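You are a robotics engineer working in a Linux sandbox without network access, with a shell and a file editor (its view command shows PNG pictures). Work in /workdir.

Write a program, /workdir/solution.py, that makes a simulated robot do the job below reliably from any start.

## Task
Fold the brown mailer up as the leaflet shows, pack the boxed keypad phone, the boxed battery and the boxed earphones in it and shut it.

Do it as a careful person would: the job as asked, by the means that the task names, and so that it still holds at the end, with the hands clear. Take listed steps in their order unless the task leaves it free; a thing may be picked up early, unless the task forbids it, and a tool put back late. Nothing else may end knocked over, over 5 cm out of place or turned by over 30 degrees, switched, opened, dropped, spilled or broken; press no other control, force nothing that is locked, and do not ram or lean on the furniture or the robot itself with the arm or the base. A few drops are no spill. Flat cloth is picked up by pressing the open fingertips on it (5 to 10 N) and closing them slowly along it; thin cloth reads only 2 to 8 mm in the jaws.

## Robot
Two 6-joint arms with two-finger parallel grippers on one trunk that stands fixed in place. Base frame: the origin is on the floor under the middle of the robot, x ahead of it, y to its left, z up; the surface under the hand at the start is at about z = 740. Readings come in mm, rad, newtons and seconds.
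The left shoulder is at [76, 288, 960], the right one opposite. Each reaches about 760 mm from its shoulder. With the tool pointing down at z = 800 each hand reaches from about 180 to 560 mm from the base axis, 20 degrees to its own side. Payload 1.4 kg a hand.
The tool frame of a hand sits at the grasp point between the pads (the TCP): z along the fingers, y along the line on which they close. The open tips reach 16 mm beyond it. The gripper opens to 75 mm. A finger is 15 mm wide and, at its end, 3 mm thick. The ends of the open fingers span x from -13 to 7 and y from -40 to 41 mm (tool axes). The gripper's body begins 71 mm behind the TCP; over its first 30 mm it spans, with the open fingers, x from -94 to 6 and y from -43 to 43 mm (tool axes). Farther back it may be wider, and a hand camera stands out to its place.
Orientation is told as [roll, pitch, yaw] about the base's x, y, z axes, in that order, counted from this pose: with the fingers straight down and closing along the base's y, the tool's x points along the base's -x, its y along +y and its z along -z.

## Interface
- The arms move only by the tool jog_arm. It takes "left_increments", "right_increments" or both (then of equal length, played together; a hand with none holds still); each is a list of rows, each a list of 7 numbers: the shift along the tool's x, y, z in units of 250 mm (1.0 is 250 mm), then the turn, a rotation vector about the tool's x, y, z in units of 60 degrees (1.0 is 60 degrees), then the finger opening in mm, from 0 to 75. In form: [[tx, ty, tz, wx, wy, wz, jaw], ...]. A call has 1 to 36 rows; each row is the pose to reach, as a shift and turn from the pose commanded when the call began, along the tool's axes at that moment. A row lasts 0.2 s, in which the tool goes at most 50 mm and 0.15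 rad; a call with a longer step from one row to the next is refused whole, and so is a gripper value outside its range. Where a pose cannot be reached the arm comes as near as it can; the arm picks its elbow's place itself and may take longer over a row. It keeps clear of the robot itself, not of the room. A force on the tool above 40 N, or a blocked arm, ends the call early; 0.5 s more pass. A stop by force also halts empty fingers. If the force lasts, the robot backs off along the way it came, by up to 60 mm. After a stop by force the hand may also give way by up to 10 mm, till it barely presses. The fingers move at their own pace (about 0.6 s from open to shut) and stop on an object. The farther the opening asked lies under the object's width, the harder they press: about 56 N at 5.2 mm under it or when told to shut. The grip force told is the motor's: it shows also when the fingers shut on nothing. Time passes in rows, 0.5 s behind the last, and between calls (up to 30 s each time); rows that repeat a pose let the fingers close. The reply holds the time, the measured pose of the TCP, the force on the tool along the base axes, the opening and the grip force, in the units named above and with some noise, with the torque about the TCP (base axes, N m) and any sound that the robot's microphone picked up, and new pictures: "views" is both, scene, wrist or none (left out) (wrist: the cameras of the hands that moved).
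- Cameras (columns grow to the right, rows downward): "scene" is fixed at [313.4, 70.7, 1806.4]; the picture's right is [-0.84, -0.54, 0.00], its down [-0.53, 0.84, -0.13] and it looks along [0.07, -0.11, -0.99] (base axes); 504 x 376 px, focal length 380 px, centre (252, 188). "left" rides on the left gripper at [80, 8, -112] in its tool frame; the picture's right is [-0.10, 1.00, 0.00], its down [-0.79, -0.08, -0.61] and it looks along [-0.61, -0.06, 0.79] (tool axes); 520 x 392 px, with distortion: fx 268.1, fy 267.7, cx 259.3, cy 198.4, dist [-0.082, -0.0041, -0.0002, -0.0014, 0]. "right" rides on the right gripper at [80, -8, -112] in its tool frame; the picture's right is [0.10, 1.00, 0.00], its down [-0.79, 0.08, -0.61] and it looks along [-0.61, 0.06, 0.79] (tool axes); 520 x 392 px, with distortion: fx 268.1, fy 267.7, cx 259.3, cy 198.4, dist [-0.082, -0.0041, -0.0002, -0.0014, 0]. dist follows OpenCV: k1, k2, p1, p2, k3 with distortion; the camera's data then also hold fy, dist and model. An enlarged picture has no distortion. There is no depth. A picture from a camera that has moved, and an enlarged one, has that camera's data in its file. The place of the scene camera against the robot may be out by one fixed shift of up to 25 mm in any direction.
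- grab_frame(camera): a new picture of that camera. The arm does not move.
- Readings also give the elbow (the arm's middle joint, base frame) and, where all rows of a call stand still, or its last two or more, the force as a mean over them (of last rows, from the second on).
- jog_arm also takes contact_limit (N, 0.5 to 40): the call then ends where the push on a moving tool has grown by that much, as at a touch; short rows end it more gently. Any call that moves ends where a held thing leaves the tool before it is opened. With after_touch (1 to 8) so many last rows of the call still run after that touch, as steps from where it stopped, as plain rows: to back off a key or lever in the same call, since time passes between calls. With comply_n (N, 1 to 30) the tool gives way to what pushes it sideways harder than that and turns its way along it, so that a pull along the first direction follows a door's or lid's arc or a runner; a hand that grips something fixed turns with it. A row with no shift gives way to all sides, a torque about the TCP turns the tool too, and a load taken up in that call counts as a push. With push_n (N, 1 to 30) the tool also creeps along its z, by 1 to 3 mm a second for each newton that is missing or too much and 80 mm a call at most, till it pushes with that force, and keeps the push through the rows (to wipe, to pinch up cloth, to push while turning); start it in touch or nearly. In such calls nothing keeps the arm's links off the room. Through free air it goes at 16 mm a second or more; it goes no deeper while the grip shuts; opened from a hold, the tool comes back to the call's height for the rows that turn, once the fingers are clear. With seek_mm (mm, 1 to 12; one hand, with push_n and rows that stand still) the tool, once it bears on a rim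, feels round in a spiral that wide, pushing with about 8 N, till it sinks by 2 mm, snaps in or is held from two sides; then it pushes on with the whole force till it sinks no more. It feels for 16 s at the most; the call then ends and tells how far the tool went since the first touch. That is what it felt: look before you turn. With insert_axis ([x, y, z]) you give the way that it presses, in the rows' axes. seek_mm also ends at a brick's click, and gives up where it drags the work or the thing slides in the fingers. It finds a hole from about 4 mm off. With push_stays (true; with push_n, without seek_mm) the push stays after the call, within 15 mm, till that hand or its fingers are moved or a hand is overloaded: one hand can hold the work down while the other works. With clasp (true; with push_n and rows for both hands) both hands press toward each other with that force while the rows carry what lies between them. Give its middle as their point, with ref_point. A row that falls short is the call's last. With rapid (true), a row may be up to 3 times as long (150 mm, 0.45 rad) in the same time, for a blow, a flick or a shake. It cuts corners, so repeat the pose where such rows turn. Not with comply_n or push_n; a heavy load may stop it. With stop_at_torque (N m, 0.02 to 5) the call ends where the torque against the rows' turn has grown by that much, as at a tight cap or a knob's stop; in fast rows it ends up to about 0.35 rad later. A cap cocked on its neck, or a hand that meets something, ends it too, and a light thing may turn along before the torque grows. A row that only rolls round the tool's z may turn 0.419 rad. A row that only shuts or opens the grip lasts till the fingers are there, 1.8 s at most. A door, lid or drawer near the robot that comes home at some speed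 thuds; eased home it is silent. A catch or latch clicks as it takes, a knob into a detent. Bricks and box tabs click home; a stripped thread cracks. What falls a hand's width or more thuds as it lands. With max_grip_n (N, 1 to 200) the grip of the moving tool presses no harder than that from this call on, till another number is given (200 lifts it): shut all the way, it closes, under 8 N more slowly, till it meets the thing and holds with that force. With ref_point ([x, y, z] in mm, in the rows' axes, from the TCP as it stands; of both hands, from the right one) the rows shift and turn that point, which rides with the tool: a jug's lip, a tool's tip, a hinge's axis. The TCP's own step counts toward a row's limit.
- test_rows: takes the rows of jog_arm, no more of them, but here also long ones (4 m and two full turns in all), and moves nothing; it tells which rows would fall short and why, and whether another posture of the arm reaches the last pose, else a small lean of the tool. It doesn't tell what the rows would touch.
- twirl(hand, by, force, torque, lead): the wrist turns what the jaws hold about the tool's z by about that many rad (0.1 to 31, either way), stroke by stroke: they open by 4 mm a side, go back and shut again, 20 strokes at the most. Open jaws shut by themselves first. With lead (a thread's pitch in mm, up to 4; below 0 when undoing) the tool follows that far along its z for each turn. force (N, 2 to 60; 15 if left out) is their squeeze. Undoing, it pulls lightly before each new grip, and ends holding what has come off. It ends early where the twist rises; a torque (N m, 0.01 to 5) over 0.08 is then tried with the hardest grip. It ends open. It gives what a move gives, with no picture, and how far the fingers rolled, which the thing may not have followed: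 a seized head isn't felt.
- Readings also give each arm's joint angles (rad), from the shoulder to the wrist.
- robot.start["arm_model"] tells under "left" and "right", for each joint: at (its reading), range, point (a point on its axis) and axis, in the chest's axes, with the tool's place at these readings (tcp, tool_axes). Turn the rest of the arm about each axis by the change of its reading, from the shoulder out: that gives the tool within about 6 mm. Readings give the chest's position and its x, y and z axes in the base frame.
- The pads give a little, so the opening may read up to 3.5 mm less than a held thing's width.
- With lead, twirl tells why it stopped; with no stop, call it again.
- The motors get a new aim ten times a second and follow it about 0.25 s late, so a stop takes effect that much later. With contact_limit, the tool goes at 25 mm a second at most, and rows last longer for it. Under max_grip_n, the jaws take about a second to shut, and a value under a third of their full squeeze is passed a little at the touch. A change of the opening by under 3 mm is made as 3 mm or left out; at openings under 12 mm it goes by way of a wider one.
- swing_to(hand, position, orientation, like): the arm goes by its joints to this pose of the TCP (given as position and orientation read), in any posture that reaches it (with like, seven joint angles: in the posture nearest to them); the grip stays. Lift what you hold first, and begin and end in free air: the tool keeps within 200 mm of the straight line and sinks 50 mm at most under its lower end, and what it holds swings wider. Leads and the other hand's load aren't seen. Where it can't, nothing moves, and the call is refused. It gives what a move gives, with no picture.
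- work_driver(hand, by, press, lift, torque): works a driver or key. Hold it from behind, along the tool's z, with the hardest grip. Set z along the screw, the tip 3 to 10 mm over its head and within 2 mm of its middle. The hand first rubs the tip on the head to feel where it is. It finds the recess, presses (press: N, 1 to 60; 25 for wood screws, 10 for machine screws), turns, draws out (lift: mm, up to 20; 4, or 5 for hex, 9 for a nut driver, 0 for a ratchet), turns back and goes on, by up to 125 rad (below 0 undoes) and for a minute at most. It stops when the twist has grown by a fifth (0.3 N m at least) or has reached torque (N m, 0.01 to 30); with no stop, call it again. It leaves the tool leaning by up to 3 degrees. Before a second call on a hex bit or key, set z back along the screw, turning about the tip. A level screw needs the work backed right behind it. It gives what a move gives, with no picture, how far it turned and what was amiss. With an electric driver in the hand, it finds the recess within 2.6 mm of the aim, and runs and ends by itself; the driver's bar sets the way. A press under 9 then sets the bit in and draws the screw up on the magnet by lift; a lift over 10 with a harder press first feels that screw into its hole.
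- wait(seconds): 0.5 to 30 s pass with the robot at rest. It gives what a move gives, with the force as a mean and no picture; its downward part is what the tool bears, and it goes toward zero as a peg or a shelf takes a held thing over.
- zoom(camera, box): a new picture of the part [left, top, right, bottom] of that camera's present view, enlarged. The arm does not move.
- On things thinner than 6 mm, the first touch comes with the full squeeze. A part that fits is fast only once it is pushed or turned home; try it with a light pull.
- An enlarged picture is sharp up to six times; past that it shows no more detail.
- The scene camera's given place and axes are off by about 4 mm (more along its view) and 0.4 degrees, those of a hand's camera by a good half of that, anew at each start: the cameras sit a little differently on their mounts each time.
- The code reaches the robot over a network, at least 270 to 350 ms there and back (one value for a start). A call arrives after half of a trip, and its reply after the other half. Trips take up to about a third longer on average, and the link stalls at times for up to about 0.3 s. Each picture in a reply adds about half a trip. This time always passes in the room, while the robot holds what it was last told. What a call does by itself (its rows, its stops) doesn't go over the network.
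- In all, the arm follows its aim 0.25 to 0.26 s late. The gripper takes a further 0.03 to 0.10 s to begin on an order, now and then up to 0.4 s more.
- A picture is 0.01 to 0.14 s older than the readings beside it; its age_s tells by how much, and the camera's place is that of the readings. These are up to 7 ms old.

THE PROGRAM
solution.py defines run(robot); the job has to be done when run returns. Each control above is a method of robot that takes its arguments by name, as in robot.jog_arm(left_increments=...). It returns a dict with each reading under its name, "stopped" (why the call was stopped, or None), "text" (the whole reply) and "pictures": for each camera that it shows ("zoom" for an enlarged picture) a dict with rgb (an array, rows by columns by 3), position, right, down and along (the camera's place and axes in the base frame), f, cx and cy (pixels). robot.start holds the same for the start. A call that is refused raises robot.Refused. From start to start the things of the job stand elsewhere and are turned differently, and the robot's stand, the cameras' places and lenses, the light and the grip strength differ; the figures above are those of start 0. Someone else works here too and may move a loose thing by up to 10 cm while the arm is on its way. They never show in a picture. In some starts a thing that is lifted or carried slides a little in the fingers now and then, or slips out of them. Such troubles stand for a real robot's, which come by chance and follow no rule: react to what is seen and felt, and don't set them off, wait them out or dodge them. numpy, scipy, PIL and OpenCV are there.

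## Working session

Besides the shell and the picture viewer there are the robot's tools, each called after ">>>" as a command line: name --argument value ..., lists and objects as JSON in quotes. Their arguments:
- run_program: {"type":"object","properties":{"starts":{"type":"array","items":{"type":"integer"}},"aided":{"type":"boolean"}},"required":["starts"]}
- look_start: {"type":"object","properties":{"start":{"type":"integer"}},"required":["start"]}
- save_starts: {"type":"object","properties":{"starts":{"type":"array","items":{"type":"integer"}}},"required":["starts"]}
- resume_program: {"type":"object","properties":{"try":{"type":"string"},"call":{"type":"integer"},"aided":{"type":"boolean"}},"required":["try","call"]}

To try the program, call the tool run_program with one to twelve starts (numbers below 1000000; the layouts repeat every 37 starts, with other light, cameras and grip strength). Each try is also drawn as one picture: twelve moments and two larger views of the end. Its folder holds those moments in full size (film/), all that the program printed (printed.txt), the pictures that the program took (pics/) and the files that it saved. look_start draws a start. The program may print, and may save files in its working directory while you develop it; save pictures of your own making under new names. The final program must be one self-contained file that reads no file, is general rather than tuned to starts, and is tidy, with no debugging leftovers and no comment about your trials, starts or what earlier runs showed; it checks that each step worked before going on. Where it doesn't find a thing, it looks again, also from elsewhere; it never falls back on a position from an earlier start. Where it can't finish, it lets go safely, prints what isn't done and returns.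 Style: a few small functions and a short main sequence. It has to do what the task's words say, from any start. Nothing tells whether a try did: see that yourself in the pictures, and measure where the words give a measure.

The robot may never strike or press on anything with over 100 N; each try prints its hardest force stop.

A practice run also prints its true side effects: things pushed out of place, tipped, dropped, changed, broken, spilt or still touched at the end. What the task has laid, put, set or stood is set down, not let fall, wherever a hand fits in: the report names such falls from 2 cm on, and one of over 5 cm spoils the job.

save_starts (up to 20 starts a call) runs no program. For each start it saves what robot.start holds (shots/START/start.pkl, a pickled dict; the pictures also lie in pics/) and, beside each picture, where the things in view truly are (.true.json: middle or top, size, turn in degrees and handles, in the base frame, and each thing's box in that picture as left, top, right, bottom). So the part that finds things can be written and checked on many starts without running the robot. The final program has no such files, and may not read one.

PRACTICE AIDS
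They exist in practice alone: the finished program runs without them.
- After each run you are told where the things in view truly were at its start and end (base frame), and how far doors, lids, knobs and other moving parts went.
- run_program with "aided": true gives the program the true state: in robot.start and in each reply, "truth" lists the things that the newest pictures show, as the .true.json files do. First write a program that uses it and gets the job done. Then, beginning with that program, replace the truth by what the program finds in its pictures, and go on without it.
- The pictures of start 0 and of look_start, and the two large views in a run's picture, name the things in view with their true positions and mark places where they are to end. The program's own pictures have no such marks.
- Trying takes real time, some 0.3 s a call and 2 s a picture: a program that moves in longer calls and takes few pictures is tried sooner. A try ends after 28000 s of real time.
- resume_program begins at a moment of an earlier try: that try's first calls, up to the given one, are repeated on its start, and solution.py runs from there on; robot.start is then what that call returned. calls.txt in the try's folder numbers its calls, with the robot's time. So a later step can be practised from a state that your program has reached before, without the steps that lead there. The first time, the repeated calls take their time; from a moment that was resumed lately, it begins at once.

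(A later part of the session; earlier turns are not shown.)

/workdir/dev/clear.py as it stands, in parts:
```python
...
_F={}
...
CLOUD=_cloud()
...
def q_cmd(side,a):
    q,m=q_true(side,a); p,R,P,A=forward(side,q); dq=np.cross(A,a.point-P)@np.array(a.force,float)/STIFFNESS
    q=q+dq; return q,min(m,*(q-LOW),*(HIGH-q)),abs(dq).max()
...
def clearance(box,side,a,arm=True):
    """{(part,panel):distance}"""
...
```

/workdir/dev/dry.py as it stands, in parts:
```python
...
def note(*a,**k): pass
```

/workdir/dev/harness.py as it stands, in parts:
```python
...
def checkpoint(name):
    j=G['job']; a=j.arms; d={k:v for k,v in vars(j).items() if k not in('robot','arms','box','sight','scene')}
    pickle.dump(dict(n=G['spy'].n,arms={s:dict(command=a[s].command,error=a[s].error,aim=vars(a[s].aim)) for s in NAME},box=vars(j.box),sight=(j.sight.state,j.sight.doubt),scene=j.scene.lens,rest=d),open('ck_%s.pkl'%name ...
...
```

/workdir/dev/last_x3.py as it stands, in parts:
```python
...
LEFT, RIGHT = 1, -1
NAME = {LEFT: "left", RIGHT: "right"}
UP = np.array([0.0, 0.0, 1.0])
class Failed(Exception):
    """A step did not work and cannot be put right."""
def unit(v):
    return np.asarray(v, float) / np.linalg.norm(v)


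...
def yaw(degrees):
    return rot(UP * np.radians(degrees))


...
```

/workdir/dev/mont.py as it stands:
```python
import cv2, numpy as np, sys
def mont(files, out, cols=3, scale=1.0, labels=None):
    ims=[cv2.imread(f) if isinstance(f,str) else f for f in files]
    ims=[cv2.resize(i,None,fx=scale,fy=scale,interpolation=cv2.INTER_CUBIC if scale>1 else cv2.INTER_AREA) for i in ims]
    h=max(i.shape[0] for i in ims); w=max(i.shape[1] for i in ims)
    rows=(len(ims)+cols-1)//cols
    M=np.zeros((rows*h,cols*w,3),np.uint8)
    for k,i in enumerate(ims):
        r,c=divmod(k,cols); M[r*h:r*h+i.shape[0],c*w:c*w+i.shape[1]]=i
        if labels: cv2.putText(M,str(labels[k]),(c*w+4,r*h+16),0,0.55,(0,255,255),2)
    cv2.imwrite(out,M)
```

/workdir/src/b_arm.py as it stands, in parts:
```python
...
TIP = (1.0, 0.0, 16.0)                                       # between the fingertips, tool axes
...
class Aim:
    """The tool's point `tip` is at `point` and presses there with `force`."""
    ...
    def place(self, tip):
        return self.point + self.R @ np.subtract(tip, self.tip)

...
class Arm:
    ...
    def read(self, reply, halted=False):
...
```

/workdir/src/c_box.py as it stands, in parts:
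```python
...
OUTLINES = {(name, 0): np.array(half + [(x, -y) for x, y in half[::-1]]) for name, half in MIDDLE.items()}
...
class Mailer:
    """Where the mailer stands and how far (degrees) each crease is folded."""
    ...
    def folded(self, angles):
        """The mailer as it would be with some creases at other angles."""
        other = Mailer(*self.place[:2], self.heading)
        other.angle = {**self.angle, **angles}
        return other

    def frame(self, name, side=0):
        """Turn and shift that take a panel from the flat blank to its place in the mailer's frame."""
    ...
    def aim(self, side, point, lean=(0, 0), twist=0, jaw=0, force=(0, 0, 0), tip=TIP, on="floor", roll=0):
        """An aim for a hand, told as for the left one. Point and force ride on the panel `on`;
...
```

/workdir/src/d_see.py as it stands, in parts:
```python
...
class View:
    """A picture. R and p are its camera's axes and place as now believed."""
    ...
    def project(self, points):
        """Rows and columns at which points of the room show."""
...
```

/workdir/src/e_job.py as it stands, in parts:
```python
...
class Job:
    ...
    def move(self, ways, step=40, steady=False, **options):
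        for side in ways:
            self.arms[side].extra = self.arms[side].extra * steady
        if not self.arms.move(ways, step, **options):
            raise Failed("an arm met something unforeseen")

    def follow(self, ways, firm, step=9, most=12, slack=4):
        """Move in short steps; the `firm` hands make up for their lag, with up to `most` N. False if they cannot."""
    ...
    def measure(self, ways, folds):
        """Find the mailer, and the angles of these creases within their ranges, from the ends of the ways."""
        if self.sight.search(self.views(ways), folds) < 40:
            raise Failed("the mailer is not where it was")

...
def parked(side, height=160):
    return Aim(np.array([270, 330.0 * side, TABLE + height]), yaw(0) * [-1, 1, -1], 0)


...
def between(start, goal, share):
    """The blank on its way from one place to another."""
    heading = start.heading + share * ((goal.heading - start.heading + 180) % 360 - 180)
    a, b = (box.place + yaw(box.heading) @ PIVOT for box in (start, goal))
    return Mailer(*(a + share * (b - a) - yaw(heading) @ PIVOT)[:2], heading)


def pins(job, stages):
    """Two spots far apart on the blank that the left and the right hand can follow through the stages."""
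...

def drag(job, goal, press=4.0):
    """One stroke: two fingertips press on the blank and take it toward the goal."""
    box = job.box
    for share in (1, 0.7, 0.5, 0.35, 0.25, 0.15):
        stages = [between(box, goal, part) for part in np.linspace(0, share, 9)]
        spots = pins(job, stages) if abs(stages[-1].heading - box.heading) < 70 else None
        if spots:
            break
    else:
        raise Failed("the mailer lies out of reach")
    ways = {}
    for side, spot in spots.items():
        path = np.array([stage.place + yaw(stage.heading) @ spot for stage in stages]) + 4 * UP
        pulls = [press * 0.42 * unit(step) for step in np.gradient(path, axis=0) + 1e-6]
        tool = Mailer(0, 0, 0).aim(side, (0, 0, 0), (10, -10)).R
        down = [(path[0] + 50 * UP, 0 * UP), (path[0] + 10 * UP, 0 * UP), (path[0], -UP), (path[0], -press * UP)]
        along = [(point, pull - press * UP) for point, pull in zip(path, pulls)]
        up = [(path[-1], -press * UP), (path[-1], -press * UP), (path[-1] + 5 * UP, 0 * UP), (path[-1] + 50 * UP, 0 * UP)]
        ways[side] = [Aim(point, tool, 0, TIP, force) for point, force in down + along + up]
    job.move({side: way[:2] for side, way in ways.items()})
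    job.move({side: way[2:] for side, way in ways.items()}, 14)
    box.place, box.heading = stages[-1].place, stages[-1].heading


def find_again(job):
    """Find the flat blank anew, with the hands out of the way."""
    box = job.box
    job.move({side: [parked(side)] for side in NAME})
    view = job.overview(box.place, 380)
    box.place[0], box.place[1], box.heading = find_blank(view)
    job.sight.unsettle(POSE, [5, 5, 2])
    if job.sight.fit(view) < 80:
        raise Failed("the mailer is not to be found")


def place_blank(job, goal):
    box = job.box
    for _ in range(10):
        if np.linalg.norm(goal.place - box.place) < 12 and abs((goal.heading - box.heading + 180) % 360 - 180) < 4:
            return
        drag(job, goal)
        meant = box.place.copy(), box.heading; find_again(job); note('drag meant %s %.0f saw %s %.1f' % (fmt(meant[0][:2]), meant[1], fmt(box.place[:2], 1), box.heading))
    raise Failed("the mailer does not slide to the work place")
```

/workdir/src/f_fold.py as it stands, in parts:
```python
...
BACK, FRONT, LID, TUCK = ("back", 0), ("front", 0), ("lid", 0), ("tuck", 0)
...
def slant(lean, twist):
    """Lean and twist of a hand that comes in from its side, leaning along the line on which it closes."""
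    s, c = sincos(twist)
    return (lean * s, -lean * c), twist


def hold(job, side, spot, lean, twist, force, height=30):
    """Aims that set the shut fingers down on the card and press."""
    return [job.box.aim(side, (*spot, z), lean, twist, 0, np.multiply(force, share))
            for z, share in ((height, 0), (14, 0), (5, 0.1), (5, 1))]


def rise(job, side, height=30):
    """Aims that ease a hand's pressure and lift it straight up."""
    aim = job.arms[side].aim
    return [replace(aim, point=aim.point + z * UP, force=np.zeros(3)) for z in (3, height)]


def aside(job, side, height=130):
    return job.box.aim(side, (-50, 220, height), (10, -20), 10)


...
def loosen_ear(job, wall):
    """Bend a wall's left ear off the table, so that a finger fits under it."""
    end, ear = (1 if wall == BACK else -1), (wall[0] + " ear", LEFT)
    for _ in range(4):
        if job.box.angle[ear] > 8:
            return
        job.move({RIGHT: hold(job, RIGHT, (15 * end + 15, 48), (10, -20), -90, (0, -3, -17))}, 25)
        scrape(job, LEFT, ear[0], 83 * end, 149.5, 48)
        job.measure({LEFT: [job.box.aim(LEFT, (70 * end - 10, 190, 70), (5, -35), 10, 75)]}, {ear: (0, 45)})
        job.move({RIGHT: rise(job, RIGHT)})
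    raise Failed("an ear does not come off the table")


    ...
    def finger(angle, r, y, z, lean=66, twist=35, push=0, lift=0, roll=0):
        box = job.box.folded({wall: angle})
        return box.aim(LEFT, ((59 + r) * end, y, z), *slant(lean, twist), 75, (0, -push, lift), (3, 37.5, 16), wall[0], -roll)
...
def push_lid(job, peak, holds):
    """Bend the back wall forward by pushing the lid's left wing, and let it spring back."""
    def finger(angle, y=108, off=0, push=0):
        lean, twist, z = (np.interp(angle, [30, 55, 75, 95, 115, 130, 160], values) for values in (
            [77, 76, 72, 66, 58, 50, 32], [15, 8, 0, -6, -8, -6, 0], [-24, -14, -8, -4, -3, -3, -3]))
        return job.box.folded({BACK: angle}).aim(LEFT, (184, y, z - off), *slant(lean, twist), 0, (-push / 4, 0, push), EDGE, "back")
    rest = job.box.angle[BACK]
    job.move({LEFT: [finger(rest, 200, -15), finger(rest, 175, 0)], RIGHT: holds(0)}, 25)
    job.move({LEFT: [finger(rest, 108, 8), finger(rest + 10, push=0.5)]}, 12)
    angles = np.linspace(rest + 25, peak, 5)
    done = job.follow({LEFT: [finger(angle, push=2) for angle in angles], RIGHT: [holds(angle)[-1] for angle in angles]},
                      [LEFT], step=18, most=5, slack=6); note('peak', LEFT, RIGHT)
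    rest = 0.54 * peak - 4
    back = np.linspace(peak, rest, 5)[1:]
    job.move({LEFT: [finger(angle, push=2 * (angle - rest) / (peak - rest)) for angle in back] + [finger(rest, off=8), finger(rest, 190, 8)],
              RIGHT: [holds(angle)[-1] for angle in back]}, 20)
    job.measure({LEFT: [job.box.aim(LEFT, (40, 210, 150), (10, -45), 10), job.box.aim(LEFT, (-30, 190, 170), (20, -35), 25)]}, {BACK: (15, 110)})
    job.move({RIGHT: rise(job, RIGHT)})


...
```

```bash
cd /workdir && python - <<'E'
s=open('src/f_fold.py').read()
s=s.replace("[finger(rest, 108, 8), finger(rest + 10, push=0.5)]","[finger(rest, 108, 2), finger(rest + 10, push=0.5)]")
s=s.replace("[finger(rest, off=8), finger(rest, 190, 8)]","[finger(rest, off=5), finger(rest, 180, 5)]")
open('src/f_fold.py','w').write(s)
E
./dry x8 at=400,-11,0; ./mk x8
```

```text
pry:64 l.fing-beL=-11@3 l.tip-beL=-11@3
pry:66 l.tip-beL=-12@0 l.fing-beL=-12@0
pry:68 l.tip-bac=-3@0 l.tip-beL=-15@1 l.fing-beL=-15@1
pry:69 l.tip-beL=-2@0 l.fing-beL=-2@0
push_lid:83 l.body-table=7@1
push_lid:84 l.body-table=5@0 l.fing-wL=1@1
push_lid:86 l.fing-wL=-2@1
push_lid:90 l.fing-wL=-2@3
push_lid:84 l.fing-wL=-0@1
push_lid:86 l.fing-wL=1@0
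push_lid:90 l m0.16[5:q4] dq0.02
rows 279 aims 92
```

>>> resume_program --try "023_start30" --call 19 --aided true

```text
start 30: the program ran to its end; ended at 185 s after 62 calls; force stops 0; side effects: none; picture: runs/033_start30/film.png
truly, at the start (base frame, mm): brown mailer middle [409.0, -78.0, 741.0], turned -84.0 degrees; boxed keypad phone middle [569.0, 327.0, 749.0], turned 131.0 degrees; brown mailer inside top [413.0, -78.0, 743.0], turned -84.0 degrees; boxed battery middle [599.0, -274.0, 748.0], turned 30.0 degrees; boxed earphones middle [608.0, -383.0, 748.0], turned -61.0 degrees; brown mailer left front ear middle [308.0, 34.0, 741.0], turned to -0.0 degrees (shut 90.0, open 0.0); brown mailer left outer wall middle [396.0, 51.0, 741.0], turned to -0.0 degrees (shut 90.0, open 0.0); brown mailer left wall top middle [393.0, 86.0, 741.0], turned to 0.0 degrees (shut 90.0, open 0.0); brown mailer left inner wall middle [390.0, 120.0, 741.0], turned to 0.0 degrees (shut 90.0, open 0.0); brown mailer front wall middle [319.0, -87.0, 741.0], turned to 0.0 degrees (shut 90.0, open 0.0); brown mailer left back ear middle [486.0, 51.0, 741.0], turned to 0.0 degrees (shut 90.0, open 0.0); brown mailer back wall middle [499.0, -70.0, 741.0], turned to -0.0 degrees (shut 90.0, open 0.0); brown mailer right front ear middle [332.0, -208.0, 741.0], turned to -0.0 degrees (shut 90.0, open 0.0); brown mailer right outer wall middle [421.0, -208.0, 741.0], turned to -0.0 degrees (shut 90.0, open 0.0); brown mailer left lid wing middle [577.0, 49.0, 741.0], turned to 0.0 degrees (shut 90.0, open 0.0); brown mailer right inner wall middle [428.0, -277.0, 741.0], turned to 0.0 degrees (shut 90.0, open 0.0)
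truly, at the end (base frame, mm): brown mailer middle [413.0, -15.0, 742.0], turned -92.0 degrees; boxed keypad phone middle [569.0, 324.0, 749.0], turned 132.0 degrees; brown mailer inside top [417.0, -15.0, 743.0], turned -92.0 degrees; boxed battery middle [599.0, -274.0, 748.0], turned 30.0 degrees; boxed earphones middle [608.0, -383.0, 748.0], turned -61.0 degrees; brown mailer right wall top middle [407.0, -180.0, 742.0], turned to 0.7 degrees (shut 90.0, open 0.0); brown mailer right inner wall middle [406.0, -214.0, 742.0], turned to 0.0 degrees (shut 90.0, open 0.0); brown mailer right outer wall middle [408.0, -145.0, 742.0], turned to -0.0 degrees (shut 90.0, open 0.0); brown mailer right back ear middle [472.0, -139.0, 771.0], turned to -0.9 degrees (shut 90.0, open 0.0); brown mailer right lid wing middle [472.0, -128.0, 862.0], turned to 0.0 degrees (shut 90.0, open 0.0); brown mailer right front ear middle [320.0, -133.0, 742.0], turned to 1.3 degrees (shut 90.0, open 0.0); brown mailer left lid wing middle [479.0, 93.0, 862.0], turned to 1.5 degrees (shut 90.0, open 0.0); brown mailer back wall middle [476.0, -18.0, 773.0], turned to 82.4 degrees (shut 90.0, open 0.0); brown mailer left inner wall middle [420.0, 184.0, 743.0], turned to 0.9 degrees (shut 90.0, open 0.0); brown mailer left wall top middle [419.0, 149.0, 742.0], turned to 0.9 degrees (shut 90.0, open 0.0); brown mailer lid middle [476.0, -18.0, 861.0], turned to 11.9 degrees (shut 90.0, open 0.0)
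truly, parts that move: brown mailer left front ear turns from 90 (shut) to 0 (open) degrees: -0 at the start, -0 to -0 on the way, 0 at the end; brown mailer left outer wall turns from 90 (shut) to 0 (open) degrees: -0 at the start, -6 to 0.5 on the way, 0.5 at the end; brown mailer left wall top turns from 90 (shut) to 0 (open) degrees: 0 at the start, 0 to 4.2 on the way, 0.9 at the end; brown mailer left inner wall turns from 90 (shut) to 0 (open) degrees: 0 at the start, 0 to 1.3 on the way, 0.9 at the end; brown mailer front wall turns from 90 (shut) to 0 (open) degrees: 0 at the start, 0 to 0.1 on the way, 0.1 at the end; brown mailer left back ear turns from 90 (shut) to 0 (open) degrees: 0 at the start, -14.3 to 37 on the way, -2 at the end; brown mailer back wall turns from 90 (shut) to 0 (open) degrees: -0 at the start, -0 to 116.7 on the way, 82.4 at the end; brown mailer right front ear turns from 90 (shut) to 0 (open) degrees: -0 at the start, -0 to 1.4 on the way, 1.3 at the end
25  see 196 (400.5 -11.1) -0.3 /(411 -14) -1 beL=13.2/13.8
29 3 l(109 93 10) F(0.6 -4.0 3.2) w75 M(413 -14) h-2 t0 beL=32.1 bac=7.5
37 pried l(83 91 46) F(-4.8 -3.9 5.2) w75 M(413 -15) h-2 t0 beL=25.2 bac=62.9
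39  see 155 (400.9 -12.9) -1.6 /(413 -15) -2 bac=24.9/25.1 beL=14.6/15.9
57 peak l(-3 108 110) F(-2.0 -1.0 -1.9) r(-31 23 6) F(3.1 -0.3 -8.8) M(415 -16) h-3 t1 wL=9.6 bac=116.7 beL=14.9 lid=8.5 feR=1.4 oR=1.4 oL=-6 rL=4.2
59  see 143 (402.1 -13.6) -2.2 /(415 -16) -3 bac=57.2/56.6
== checkpoint half 60 t=146
78 peak l(-54 107 45) F(-2.7 -0.5 -3.4) r(9 157 1) F(0.7 -1.7 -12.8) M(413 -15) h-2 t0 wL=13 oR=-0.1 beR=-13.3 oL=0.4 rL=0.9 beL=-14.3
80  see 113 (401.8 -13.8) -1.1 /(413 -15) -2 bac=90.1/82.4
== checkpoint back 81 t=185
```

```bash
cd /workdir && ls runs/033_start30/pics runs/033_start30/film; python - <<'E'
import sys,glob; sys.path.insert(0,'dev')
from mont import mont
f=sorted(glob.glob('runs/033_start30/pics/*.png'))[-3:]+sorted(glob.glob('runs/033_start30/film/*.png'))[-1:]
mont(f,'dev/a.png',2)
E
```

```text
runs/033_start30/film:
00_52s.png
01_60s.png
02_68s.png
03_80s.png
04_93s.png
05_106s.png
06_113s.png
07_127s.png
08_143s.png
09_159s.png
10_169s.png
11_185s.png

runs/033_start30/pics:
029_left.json
029_left.png
029_right.json
029_right.png
029_scene.json
029_scene.png
038_left.json
038_left.png
056_left.json
056_left.png
081_left.json
081_left.png
107_left.json
107_left.png
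```

View /workdir/dev/a.png

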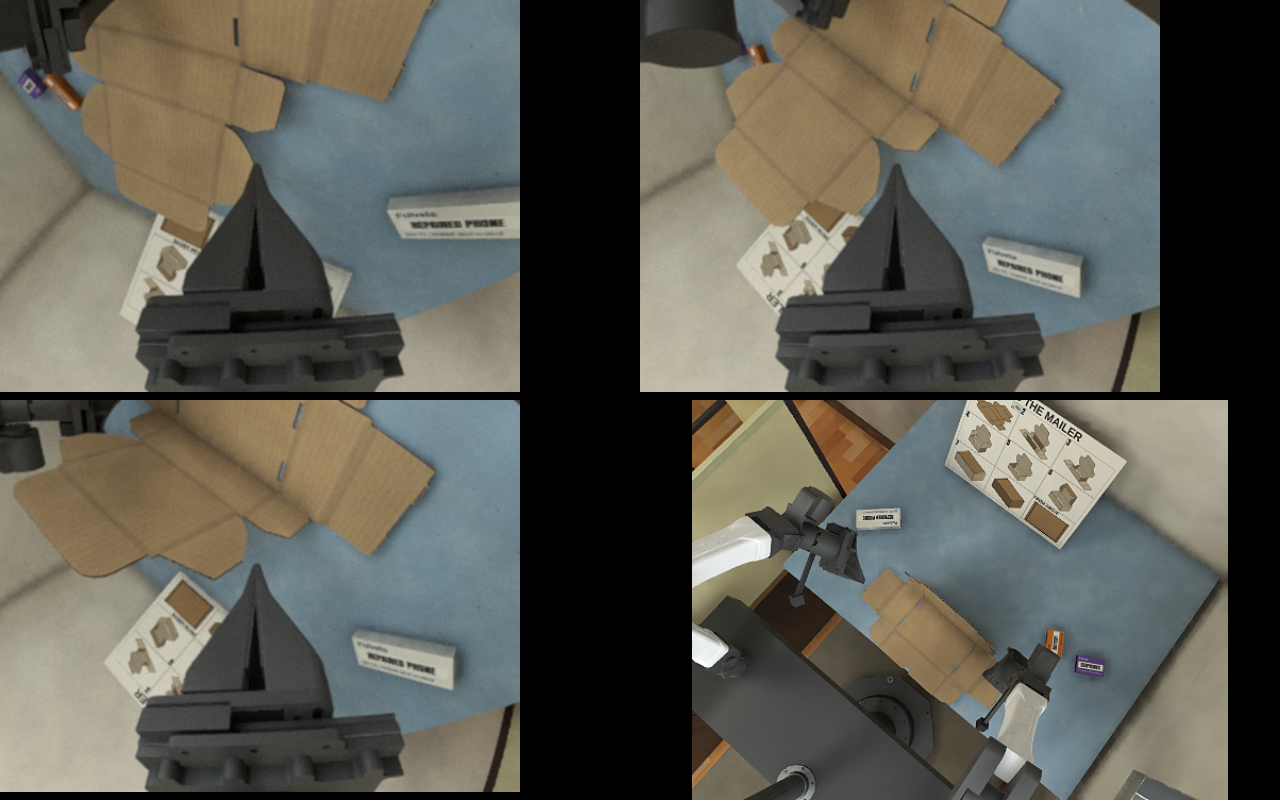

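```bash
cd /workdir && cat >> dev/clear.py <<'E'
def camview(box,side,a,scale=.6):
    p=a.place((0,0,0))+a.R@[80,8*side,-112]; R=a.R@np.array([[-.1*side,1,0],[-.79,-.08*side,-.61],[-.61,-.06*side,.79]]).T
    v=View.__new__(View); v.R,v.p=R,p; v.lens=dict(f=268,cx=259,cy=198,dist=[-.082,0,0,0,0])
    im=np.zeros((392,520,3),'u1'); im[:]=(160,120,80); pts=[];col=[]
    for n,(k,o) in enumerate(OUTLINES.items()):
        Rk,pk=box.frame(*k); yy,xx=np.nonzero(_F[k]==0); P=(np.c_[xx/2-300,yy/2-300,xx*0+1.5]@Rk.T+pk)@yaw(box.heading).T+box.place
        pts.append(P); col.append(np.tile(np.array([70,120,170])*(.55+.45*abs(Rk[:,2]@unit([.3,.5,.8])))+[n%3*14,n%2*14,0],(len(P),1)))
    for n in('tip','fing','body'):
        P=CLOUD[n]
        if n!='body': P=P+[0,a.jaw/2,0]; P=np.r_[P,P*[1,-1,1]]
        P=(P[:,None]+np.random.uniform(-2,2,(1,40,3))).reshape(-1,3)
        pts.append(P@a.R.T+a.place((0,0,0))); col.append(np.full((len(P),3),40))
    P=np.concatenate(pts); col=np.concatenate(col); z=(P-p)@R[:,2]; o=np.argsort(-z); o=o[z[o]>10]; r,c=v.project(P[o]); r=r.round().astype(int); c=c.round().astype(int); ok=(r>=0)&(r<391)&(c>=0)&(c<519)
    r,c=r[ok],c[ok]; im[np.c_[r,r+1,r,r+1].ravel(),np.c_[c,c,c+1,c+1].ravel()]=np.repeat(col[o][ok],4,0)
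    return cv2.resize(im,None,fx=scale,fy=scale,interpolation=cv2.INTER_AREA)
E
python - <<'E'
s=open('/workdir/dry').read()
s=s.replace("s.arms.state=dict(s.box.angle)\n","s.arms.state=dict(s.box.angle); CAMS.extend(camview(s.box,k,w[-1]) for k,w in ways.items() if 'cam' in o)\n")
s=s.replace("PEAK={}","PEAK={}; CAMS=[]")
s+="if 'cam' in o: mont(CAMS,'/workdir/dev/a.png',4)\n"
open('/workdir/dry','w').write(s)

s=open('/workdir/src/e_job.py').read()
a=s.index("def drag(job, goal"); b=s.index("def find_again")
s=s[:a]+'''def drag(job, stages, spots, press=4.0):
    """Two fingertips press on spots of the flat card and take it through the stages."""
    box, ways = job.box, {}
    for side, spot in spots.items():
        path = np.array([stage.place + yaw(stage.heading) @ spot for stage in stages]) + 4 * UP
        pulls = [(press * 0.42 + 0.8) * unit(step) for step in np.gradient(path, axis=0) + 1e-6]
        tool = Mailer(0, 0, 0).aim(side, (0, 0, 0), (10, -10), -30).R
        down = [(path[0] + 50 * UP, 0 * UP), (path[0] + 10 * UP, 0 * UP), (path[0], -UP), (path[0], -press * UP)]
        along = [(point, pull - press * UP) for point, pull in zip(path, pulls)]
        up = [(path[-1], -press * UP), (path[-1], -press * UP), (path[-1] + 5 * UP, 0 * UP), (path[-1] + 50 * UP, 0 * UP)]
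        ways[side] = [Aim(point, tool, 0, TIP, force) for point, force in down + along + up]
    job.move({side: way[:2] for side, way in ways.items()})
    job.move({side: way[2:] for side, way in ways.items()}, 14)
    box.place, box.heading = stages[-1].place, stages[-1].heading


def stroke(job, goal):
    """Drag the blank as far toward the goal as the hands can follow it in one go."""
    for share in (1, 0.7, 0.5, 0.35, 0.25, 0.15):
        stages = [between(job.box, goal, part) for part in np.linspace(0, share, 9)]
        spots = pins(job, stages) if abs(stages[-1].heading - job.box.heading) < 70 else None
        if spots:
            return drag(job, stages, spots)
    raise Failed("the mailer lies out of reach")


'''+s[b:]
s=s.replace("        drag(job, goal)\n","        stroke(job, goal)\n")
open('/workdir/src/e_job.py','w').write(s)
E
cat > dev/x9.py <<'E'
WORK = Mailer(445, 0, 0)
def survey(job, folds):
    job.measure({side: [job.box.aim(side, (-10, 170, 130), (10, -40), -20, 75)] for side in NAME}, folds)

def centre(job):
    """Slide the box to the work place by its flat side flaps."""
    box = job.box
    for _ in range(3):
        if np.linalg.norm(box.place - WORK.place) < 15 and abs(box.heading) < 5:
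            return
        drag(job, [between(box, WORK, share) for share in np.linspace(0, 1, 5)], {side: (-25, 190 * side, 0) for side in NAME})
        survey(job, {})
    raise Failed("the mailer does not slide to the work place")

def pry_front(job):
    wall, ear = FRONT, ("front ear", LEFT)
    def finger(angle, r, y, z, lean=66, twist=35, push=0, lift=0, roll=0):
        box = job.box.folded({wall: angle})
        return box.aim(LEFT, (-59 - r, y, z), *slant(lean, twist), 75, (0, -push, lift), (3, 37.5, 16), wall[0], -roll)
    job.move({LEFT: [finger(0, 38, 175, 30, 50, 20), finger(0, 38, 170, 20), finger(0, 38, 160, 6)],
              RIGHT: hold(job, RIGHT, (-15, 15), (15, -25), -90, (-2, -3, -18))}, 25)
    job.move({LEFT: [finger(0, 40, 145, 3, lift=-0.5), finger(0, 45, 120, 4, push=1),
                     finger(0, 48, 103, 3, push=2, lift=-0.5), finger(0, 48, 100, 3, push=4)]}, 6); note('in', LEFT)
    job.move({LEFT: [finger(3, 48, 98, 2, push=4, lift=5)]}, 3); note('3', LEFT)
    way = [(10, 94, 0, 66, 35, 0), (20, 91, -2, 68, 35, 0), (40, 88, -3, 70, 42, 0), (60, 86, -3, 70, 50, 0), (85, 85, -3, 66, 55, 0)]
    for angle, y, z, lean, twist, roll in way:
        job.follow({LEFT: [finger(angle, 48, y, z, lean, twist, 3 if angle<30 else 1, 5, roll)], RIGHT: hold(job, RIGHT, (-15, 15), (15, -25), -90, (-2-angle/50, -3, -18))[-1:]}, [LEFT], most=9); note('pry%d'%angle, LEFT)
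    job.move({LEFT: [finger(65, 48, 86, -3, 70, 50, 0, 2), finger(45, 48, 88, -4, 70, 42), finger(42, 48, 175, -5, 66, 35)]}, 12)
    job.measure({LEFT: [job.box.aim(LEFT, (-60, 200, 70), (10, -45), 10, 75), job.box.aim(LEFT, (-40, 150, 100), (10, -40), -20)]}, {wall: (0, 70), ear: (0, 90)})
    job.move({RIGHT: rise(job, RIGHT)})

def main(job):
    job.move({s:[aside(job,s)] for s in NAME})
    survey(job, {BACK: (60, 110), LID: (-10, 40)})
    centre(job); checkpoint('centred')
    loosen_ear(job, FRONT); checkpoint('fscraped')
    pry_front(job); checkpoint('fpried')
def PRE(job):
    job.box.angle.update({BACK:82,LID:12}); job.arms.state=dict(job.box.angle); job.move({s:[parked(s)] for s in NAME})
RESUME=('033_start30','back')
E
./dry x9 at=400,-11,0 cam=1
```

```text
drag:128 l.body-wL=-9@10 r.fing-wR=-15@10 r.body-wR=-22@10
loosen_ear:49 r.body-lid=-12@0 r.body-tuc=-6@0 r.body-wR=1@0 r.arm-tuc=-3@0
scrape:39 gap33[14,15]@4
loosen_ear:52 r.arm-tuc=6@1
pry_front:20 r m1.12[0:q6] dq0.16
pry_front:22 l m0.09[3:q4] dq0.04 l.fing-feL=-5@3 l.tip-feL=-5@3
pry_front:24 l m0.02[0:q4] dq0.09 l.tip-feL=-4@0 l.fing-feL=-4@0
pry_front:27 l m0.02[0:q4] dq0.09 r m1.12[0:q3] dq0.17 l.fing-feL=-1@0
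pry_front:27 l m-0.05[0:q4] dq0.10 r m1.12[0:q3] dq0.17 l.fing-feL=-0@0
pry_front:27 l m-0.20[0:q4] dq0.11 r m1.12[0:q3] dq0.18 l.fing-feL=-1@0
pry_front:27 l m-0.21[0:q4] dq0.11 r m1.12[0:q3] dq0.19 l.fing-feL=-1@0
pry_front:27 l m-0.06[0:q4] dq0.09 r m1.12[0:q3] dq0.20 r.body-fro=-16@0
pry_front:28 l m-0.11[0:q4] dq0.06 r.body-fro=-5@0 l.fing-feL=-0@1
rows 159 aims 67
```

View /workdir/dev/a.png

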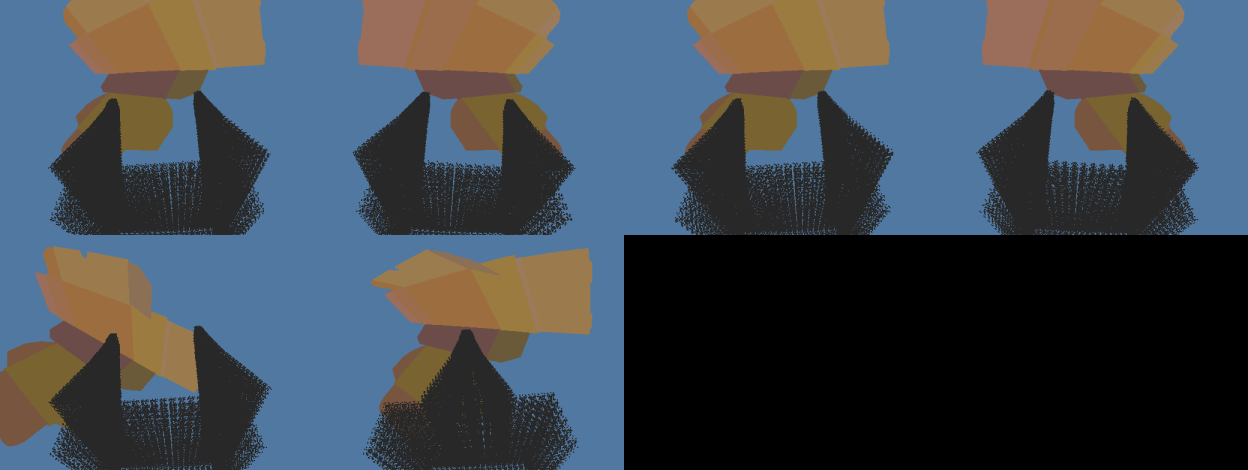

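```bash
cd /workdir && cat > dev/c1.py <<'E'
def main(job):
    job.box.angle.update({BACK:85,LID:8,FRONT:85}); job.arms.state=dict(job.box.angle)
    for p in [((-20,210,120),(10,-30),-45,0),((0,200,130),(10,-45),0,0),((20,200,130),(10,-55),15,0),((-10,180,150),(10,-20),-90,0),((-20,160,100),(20,-10),-90,0),((0,230,160),(20,-40),30,0),((10,190,100),(0,-60),0,0),((30,220,200),(0,-45),0,0)]:
        job.measure({LEFT:[job.box.aim(LEFT,*p)]},{})
E
./dry c1 at=445,0,0 cam=1
```

```text
measure:22 l m0.07[0:q4] dq0.00
rows 62 aims 8
```

View /workdir/dev/a.png

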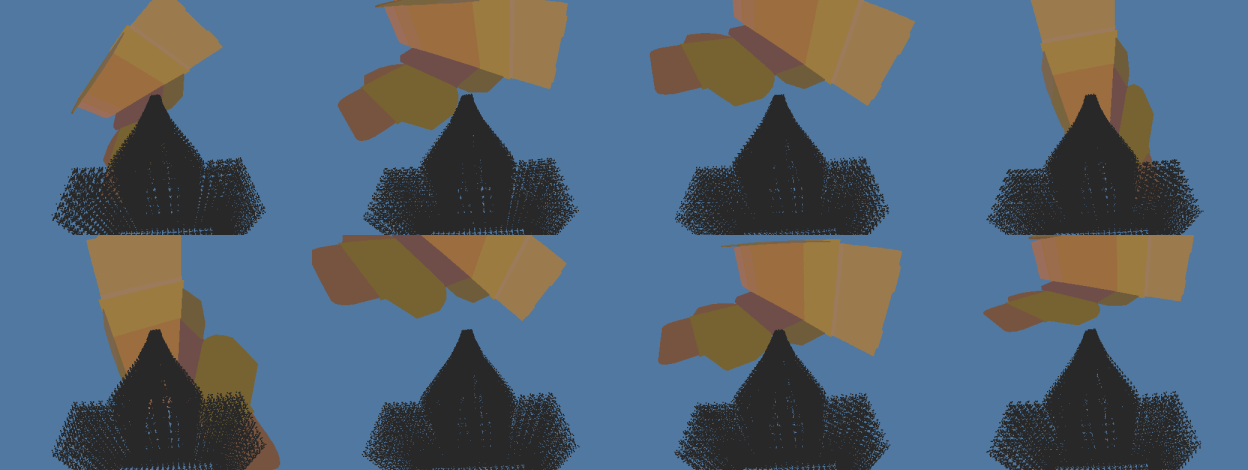

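```bash
cd /workdir && python - <<'E'
s=open('/workdir/src/f_fold.py').read()
s=s.replace('''def aside(job, side, height=130):
    return job.box.aim(side, (-50, 220, height), (10, -20), 10)
''','''def aside(job, side):
    """Where a hand waits, clear of the box and with a view of it."""
    return job.box.aim(side, (-20, 200, 140), (10, -45))


def gate(job, side, twist=-90):
    """Where a hand turns on its way in over the floor, or out."""
    return job.box.aim(side, (-10, 170, 110), (5, -28), twist)


def survey(job, folds):
    job.measure({side: [aside(job, side)] for side in NAME}, folds)
''')
s=s.replace('''    for _ in range(4):
        if job.box.angle[ear] > 8:
            return
        job.move({RIGHT: hold(job, RIGHT, (15 * end + 15, 48), (10, -20), -90, (0, -3, -17))}, 25)''','''    for _ in range(4):
        if job.box.angle[ear] > 8:
            return
        job.move({RIGHT: hold(job, RIGHT, (15 * end + 15, 48), (10, -20), -90, (0, -3, -17))}, 25)''')
open('/workdir/src/f_fold.py','w').write(s)
E
cat > dev/x9.py <<'E'
WORK = Mailer(450, -10, 0)
def centre(job):
    """Slide the box to the work place by its flat side flaps."""
    box = job.box
    for _ in range(3):
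        if np.linalg.norm(box.place - WORK.place) < 15 and abs(box.heading) < 5:
            return
        drag(job, [between(box, WORK, share) for share in np.linspace(0, 1, 5)], {side: (-25, 190 * side, 0) for side in NAME})
        survey(job, {})
    raise Failed("the mailer does not slide to the work place")

def pry_front(job):
    wall, ear = FRONT, ("front ear", LEFT)
    def finger(angle, r, y, z, lean=66, twist=30, push=0, lift=0, roll=0):
        box = job.box.folded({wall: angle})
        return box.aim(LEFT, (-59 - r, y, z), *slant(lean, twist), 75, (0, -push, lift), (3, 37.5, 16), wall[0], -roll)
    holder = lambda a: hold(job, RIGHT, (-3, 28), (4, -25), -90, (-1.5-a/50, -3, -17))
    job.move({LEFT: [finger(0, 38, 175, 30, 50, 20), finger(0, 38, 170, 20), finger(0, 38, 160, 6)], RIGHT: holder(0)}, 25)
    job.move({LEFT: [finger(0, 40, 145, 3, lift=-0.5), finger(0, 45, 120, 4, push=1),
                     finger(0, 48, 103, 3, push=2, lift=-0.5), finger(0, 48, 100, 3, push=4)]}, 6); note('in', LEFT)
    job.move({LEFT: [finger(3, 48, 98, 2, push=4, lift=5)]}, 3); note('3', LEFT)
    way = [(10, 94, 0, 66, 28, 0), (20, 91, -2, 66, 28, 0), (40, 88, -3, 66, 28, 0), (60, 86, -3, 63, 32, 0), (85, 85, -3, 58, 38, 0)]
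    for angle, y, z, lean, twist, roll in way:
        job.follow({LEFT: [finger(angle, 48, y, z, lean, twist, 3 if angle<30 else 1, 5, roll)], RIGHT: holder(angle)[-1:]}, [LEFT], most=9); note('pry%d'%angle, LEFT)
    job.move({LEFT: [finger(65, 48, 86, -3, 63, 32, 0, 2), finger(45, 48, 88, -4, 66, 28), finger(42, 48, 175, -5, 66, 28)]}, 12)
    job.measure({LEFT: [job.box.aim(LEFT, (-60, 200, 70), (10, -45), 10, 75), aside(job, LEFT)]}, {wall: (0, 70), ear: (0, 90)})
    job.move({RIGHT: rise(job, RIGHT)})

def main(job):
    survey(job, {BACK: (60, 110), LID: (-10, 40)})
    centre(job); checkpoint('centred')
    job.move({RIGHT:[gate(job,RIGHT)]})
    loosen_ear(job, FRONT); checkpoint('fscraped')
    pry_front(job); checkpoint('fpried')
def PRE(job):
    job.box.angle.update({BACK:82,LID:12}); job.arms.state=dict(job.box.angle); job.move({s:[parked(s)] for s in NAME})
RESUME=('033_start30','back')
E
./dry x9 at=400,-11,0; ./mk x9
```

```text
drag:128 l.body-wL=-19@10 r.body-wR=-22@10
loosen_ear:59 r.arm-tuc=4@0
scrape:46 r.arm-tuc=6@0
scrape:47 r.arm-tuc=6@0
scrape:49 gap31[14,15]@4 r.arm-tuc=6@0
scrape:50 r.arm-tuc=6@0
measure:22 r.arm-tuc=6@0
loosen_ear:62 r.arm-tuc=5@1
pry_front:18 r.arm-tuc=-13@0 r.arm-lid=6@2
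pry_front:19 r.arm-lid=6@0 r.arm-tuc=-11@0 l.fing-feL=-5@3 l.tip-feL=-5@3
pry_front:21 l m0.16[0:q4] dq0.08 l.tip-feL=-4@0 l.fing-feL=-4@0 r.arm-lid=6@0 r.arm-tuc=-11@0
pry_front:24 l.tip-feL=-2@0 l.fing-feL=-2@0 r.arm-lid=6@0 r.arm-tuc=-11@0
pry_front:24 l.tip-feL=-4@0 l.fing-feL=-4@0 r.arm-lid=6@0 r.arm-tuc=-11@0
pry_front:24 l.tip-feL=-8@0 l.fing-feL=-8@0 r.arm-lid=6@0 r.arm-tuc=-11@0 l.tip-fro=-2@0
pry_front:24 l.tip-fro=-4@0 l.tip-feL=-8@0 l.fing-feL=-8@0 r.arm-lid=6@0 r.arm-tuc=-11@0
pry_front:24 l.tip-fro=-4@0 l.tip-feL=-4@0 l.fing-feL=-4@0 r.arm-lid=6@0 r.arm-tuc=-11@0
pry_front:25 l.tip-fro=-4@0 l.tip-feL=-8@1 l.fing-feL=-8@1 r.arm-lid=6@0 r.arm-tuc=-11@0
measure:22 r.arm-lid=6@0 r.arm-tuc=-11@0
pry_front:27 r.arm-tuc=-13@1
rows 165 aims 67
```

```bash
cd /workdir && cat > dev/c2.py <<'E'
def main(job):
    job.box.angle.update({BACK:82,LID:12,FRONT:85})
    for spot,lean,tw in [((0,28),(10,-25),-90),((5,28),(14,-25),-90),((5,28),(10,-33),-90),((5,28),(10,-33),-75),((5,28),(10,-33),-105),((10,28),(14,-30),-90),((15,45),(10,-33),-90),((15,45),(14,-33),-90),((15,45),(14,-40),-90),((15,45),(14,-33),-75),((15,45),(14,-33),-105)]:
        a=job.box.aim(RIGHT,(*spot,4),lean,tw,0,(-2,-5,-17)); c=clearance(job.box,RIGHT,a); q=q_cmd(RIGHT,a)
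        print(spot,lean,tw,'m%.2f dq%.2f'%q[1:],{k:int(v) for k,v in c.items() if v<22 and k[1] not in('table','flo')})
E
./dry c2 at=450,-10,0
```

```text
(0, 28) (10, -25) -90 m1.11 dq0.10 {('body', 'fro'): 5, ('arm', 'lid'): 21, ('arm', 'tuc'): 7}
(5, 28) (14, -25) -90 m1.11 dq0.13 {('body', 'fro'): 4, ('arm', 'tuc'): 16}
(5, 28) (10, -33) -90 m1.09 dq0.14 {('body', 'fro'): 9, ('arm', 'lid'): 15, ('arm', 'tuc'): 2, ('body', 'feR'): 17}
(5, 28) (10, -33) -75 m1.10 dq0.12 {('body', 'fro'): 10, ('body', 'lid'): 6, ('arm', 'lid'): 7, ('arm', 'tuc'): -9, ('cam', 'feR'): 16, ('arm', 'wR'): 18}
(5, 28) (10, -33) -105 m0.84 dq0.15 {('body', 'fro'): 5, ('arm', 'tuc'): 14, ('body', 'feR'): 12}
(10, 28) (14, -30) -90 m1.10 dq0.15 {('body', 'fro'): 8, ('arm', 'tuc'): 11, ('body', 'feR'): 20}
(15, 45) (10, -33) -90 m1.04 dq0.14 {('body', 'fro'): 19, ('body', 'bac'): 20, ('body', 'lid'): 18, ('arm', 'lid'): 6, ('arm', 'tuc'): -9, ('body', 'feR'): 19, ('body', 'beR'): 20, ('body', 'wR'): 18, ('arm', 'wR'): 12}
(15, 45) (14, -33) -90 m1.06 dq0.16 {('body', 'fro'): 13, ('arm', 'lid'): 17, ('arm', 'tuc'): 5, ('body', 'feR'): 13}
(15, 45) (14, -40) -90 m1.01 dq0.19 {('body', 'fro'): 13, ('arm', 'lid'): 17, ('arm', 'tuc'): 11, ('body', 'feR'): 12, ('arm', 'wR'): 21}
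(15, 45) (14, -33) -75 m1.11 dq0.15 {('body', 'fro'): 14, ('body', 'lid'): 3, ('arm', 'lid'): 9, ('arm', 'tuc'): -6, ('body', 'feR'): 17, ('body', 'wR'): 21, ('arm', 'wR'): 16}
(15, 45) (14, -33) -105 m0.81 dq0.18 {('body', 'fro'): 7, ('arm', 'tuc'): 17, ('body', 'feR'): 13}
rows 0 aims 0
```

```bash
cd /workdir && python - <<'E'
s=open('dev/x9.py').read()
s=s.replace("(-3, 28), (4, -25), -90, (-1.5-a/50, -3, -17)","(5, 28), (12, -27), -95, (-1-a/80, -4, -17)")
s=s.replace("def main(job):",'''def push_front(job, peak=165):
    def finger(angle, off=0, push=0, y=70, r=47):
        lean, twist = (np.interp(angle, [30, 60, 90, 130, 165], values) for values in ([62, 60, 50, 35, 25], [32, 36, 45, 45, 30]))
        return job.box.folded({FRONT: angle}).aim(LEFT, (-59 - r, y, -2 - off), *slant(lean, twist), 0, (push / 4, 0, push), EDGE, "front")
    holder = lambda a: hold(job, RIGHT, (15, 40), (13, -28), -95, (np.interp(a,[40,90,160],[-1,-1.5,0]), -4, np.interp(a,[60,120],[-17,-10])))
    rest = job.box.angle[FRONT]
    job.move({LEFT: [finger(rest, 5, y=190, r=80), finger(rest, 8, r=75)], RIGHT: holder(rest)}, 25)
    job.move({LEFT: [finger(rest, 8), finger(rest + 10, push=1)]}, 10); note('in', LEFT)
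    angles = np.linspace(rest + 25, peak, 6)
    for angle in angles:
        job.follow({LEFT: [finger(angle, push=4.5)], RIGHT: holder(angle)[-1:]}, [LEFT], step=12, most=8, slack=5); note('%d'%angle, LEFT, RIGHT)
    back = np.linspace(peak, 85, 5)[1:]
    job.move({LEFT: [finger(angle, push=4 * (angle - 85) / (peak - 85)) for angle in back] + [finger(85, 15), finger(85, 15, r=90, y=120)],
              RIGHT: [holder(angle)[-1] for angle in back]}, 15)
    job.move({RIGHT: rise(job, RIGHT, 80) + [gate(job, RIGHT)]})
    survey(job, {FRONT: (30, 110)})

def main(job):''')
s=s.replace("checkpoint('fpried')\n","checkpoint('fpried')\n    push_front(job); checkpoint('front')\n")
open('dev/x9.py','w').write(s)
E
./dry x9 at=400,-11,0 | tail -14; ./mk x9
```

```text
pry_front:24 l.tip-fro=-4@0 l.tip-feL=-8@0 l.fing-feL=-8@0
pry_front:24 l.tip-fro=-4@0 l.tip-feL=-4@0 l.fing-feL=-4@0
pry_front:25 l.tip-fro=-4@0 l.tip-feL=-8@1 l.fing-feL=-8@1
push_front:35 r.arm-tuc=4@0
push_front:36 l.tip-fro=-14@1 l.fing-fro=-14@1 r.arm-tuc=6@0 l.fing-feL=-19@0
push_front:39 l.tip-fro=-15@0 l.fing-fro=-15@0 l.fing-feL=-13@0 r.arm-tuc=6@0
push_front:39 l.tip-fro=-12@0 l.fing-fro=-12@0 l.fing-feL=-12@0 r.arm-tuc=6@0
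push_front:39 l.tip-fro=-6@0 l.fing-fro=-6@0 l.fing-feL=-4@0 r.body-fro=-5@0 r.arm-tuc=6@0
push_front:39 l.tip-fro=-4@0 l.fing-fro=-4@0 r.body-fro=0@0 r.arm-tuc=6@0
push_front:39 l.tip-fro=-3@0 r.fing-fro=-31@0 r.arm-tuc=6@0
push_front:39 l.body-wL=-11@0 r.arm-tuc=6@0 l.fing-wL=-1@0
push_front:41 l.body-wL=-2@0 r.arm-tuc=6@0 l.tip-fro=-9@3 r.fing-fro=-31@0 l.fing-fro=-9@3 r.body-fro=-5@2 l.fing-feL=-6@3
push_front:43 r.arm-tuc=4@1
rows 229 aims 89
```

```bash
cd /workdir && python - <<'E'
s=open('dev/x9.py').read()
a=s.index("def push_front"); b=s.index("def main(job):")
s=s[:a]+'''def push_front(job, peak=165):
    def finger(angle, off=0, push=0, y=55, r=50):
        lean, z = np.interp(angle, [90, 130, 165], [44, 38, 32]), np.interp(angle, [30, 75], [-12, -2])
        return job.box.folded({FRONT: angle}).aim(LEFT, (-59 - r, y, z - off), *slant(lean, 62), 0, (push / 3, 0, push), EDGE, "front")
    holder = lambda a: hold(job, RIGHT, (28, 30), (16, -18), -92, (np.interp(a,[40,90,160],[-1.5,-2,0]), -1, np.interp(a,[60,120],[-17,-10])))
    rest = job.box.angle[FRONT]
    job.move({LEFT: [finger(rest, 15, y=130, r=100), finger(rest, 15, r=65)], RIGHT: holder(rest)}, 25)
    job.move({LEFT: [finger(rest, 6), finger(rest + 10, push=1)]}, 10); note('in', LEFT)
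    angles = np.linspace(rest + 25, peak, 6)
    for angle in angles:
        job.follow({LEFT: [finger(angle, push=4.3)], RIGHT: holder(angle)[-1:]}, [LEFT], step=12, most=8, slack=5); note('%d'%angle, LEFT, RIGHT)
    back = np.linspace(peak, 85, 5)[1:]
    job.move({LEFT: [finger(angle, push=4 * (angle - 85) / (peak - 85)) for angle in back] + [finger(85, 15), finger(85, 15, r=90, y=120)],
              RIGHT: [holder(angle)[-1] for angle in back]}, 15)
    job.move({RIGHT: rise(job, RIGHT, 12) + [job.box.aim(RIGHT, (0, 60, 70), (16, -18), -92), gate(job, RIGHT)]})
    survey(job, {FRONT: (30, 110)})

'''+s[b:]
open('dev/x9.py','w').write(s)
E
./dry x9 at=400,-11,0 | grep -v pry_; ./mk x9
```

```text
drag:128 l.body-wL=-19@10 r.body-wR=-22@10
loosen_ear:59 r.arm-tuc=4@0
scrape:46 r.arm-tuc=6@0
scrape:47 r.arm-tuc=6@0
scrape:49 gap31[14,15]@4 r.arm-tuc=6@0
scrape:50 r.arm-tuc=6@0
measure:22 r.arm-tuc=6@0
loosen_ear:62 r.arm-tuc=5@1
push_front:35 l m0.02[0:trunk] dq0.00 r.arm-tuc=-0@1
push_front:36 r.arm-tuc=1@0 l.fing-fro=-7@1 l.tip-fro=-7@1
push_front:39 l.tip-fro=-7@0 l.fing-fro=-7@0 r.arm-tuc=1@0
push_front:39 l.tip-fro=-4@0 l.fing-fro=-4@0 r.arm-tuc=1@0
push_front:39 l.tip-fro=-3@0 l.fing-fro=-3@0 r.arm-tuc=1@0 r.body-fro=5@0
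push_front:39 l.tip-fro=-3@0 r.body-fro=2@0 r.arm-tuc=1@0
push_front:39 r.arm-tuc=1@0
push_front:39 r.arm-tuc=1@0
push_front:41 gap32[13,15]@2 r.arm-tuc=1@0 l.tip-fro=-4@3 r.body-fro=2@2 l.fing-fro=-4@3
push_front:43 r.arm-tuc=1@1
rows 232 aims 90
```

```bash
cd /workdir && sed -i 's/finger(rest, 15, y=130, r=100), finger(rest, 15, r=65)/finger(rest, 10, y=150, r=85), finger(rest, 10, r=70)/; s/(28, 30), (16, -18), -92/(26, 30), (16, -18), -95/' dev/x9.py && ./dry x9 at=400,-11,0 | grep push_front | head -3; ./mk x9
```

```text
push_front:35 l m0.07[0:q3] dq0.00 r.arm-tuc=4@0
push_front:36 r.arm-tuc=6@0 l.fing-fro=-7@1 l.tip-fro=-7@1
push_front:39 l.tip-fro=-7@0 l.fing-fro=-7@0 r.arm-tuc=6@0
```

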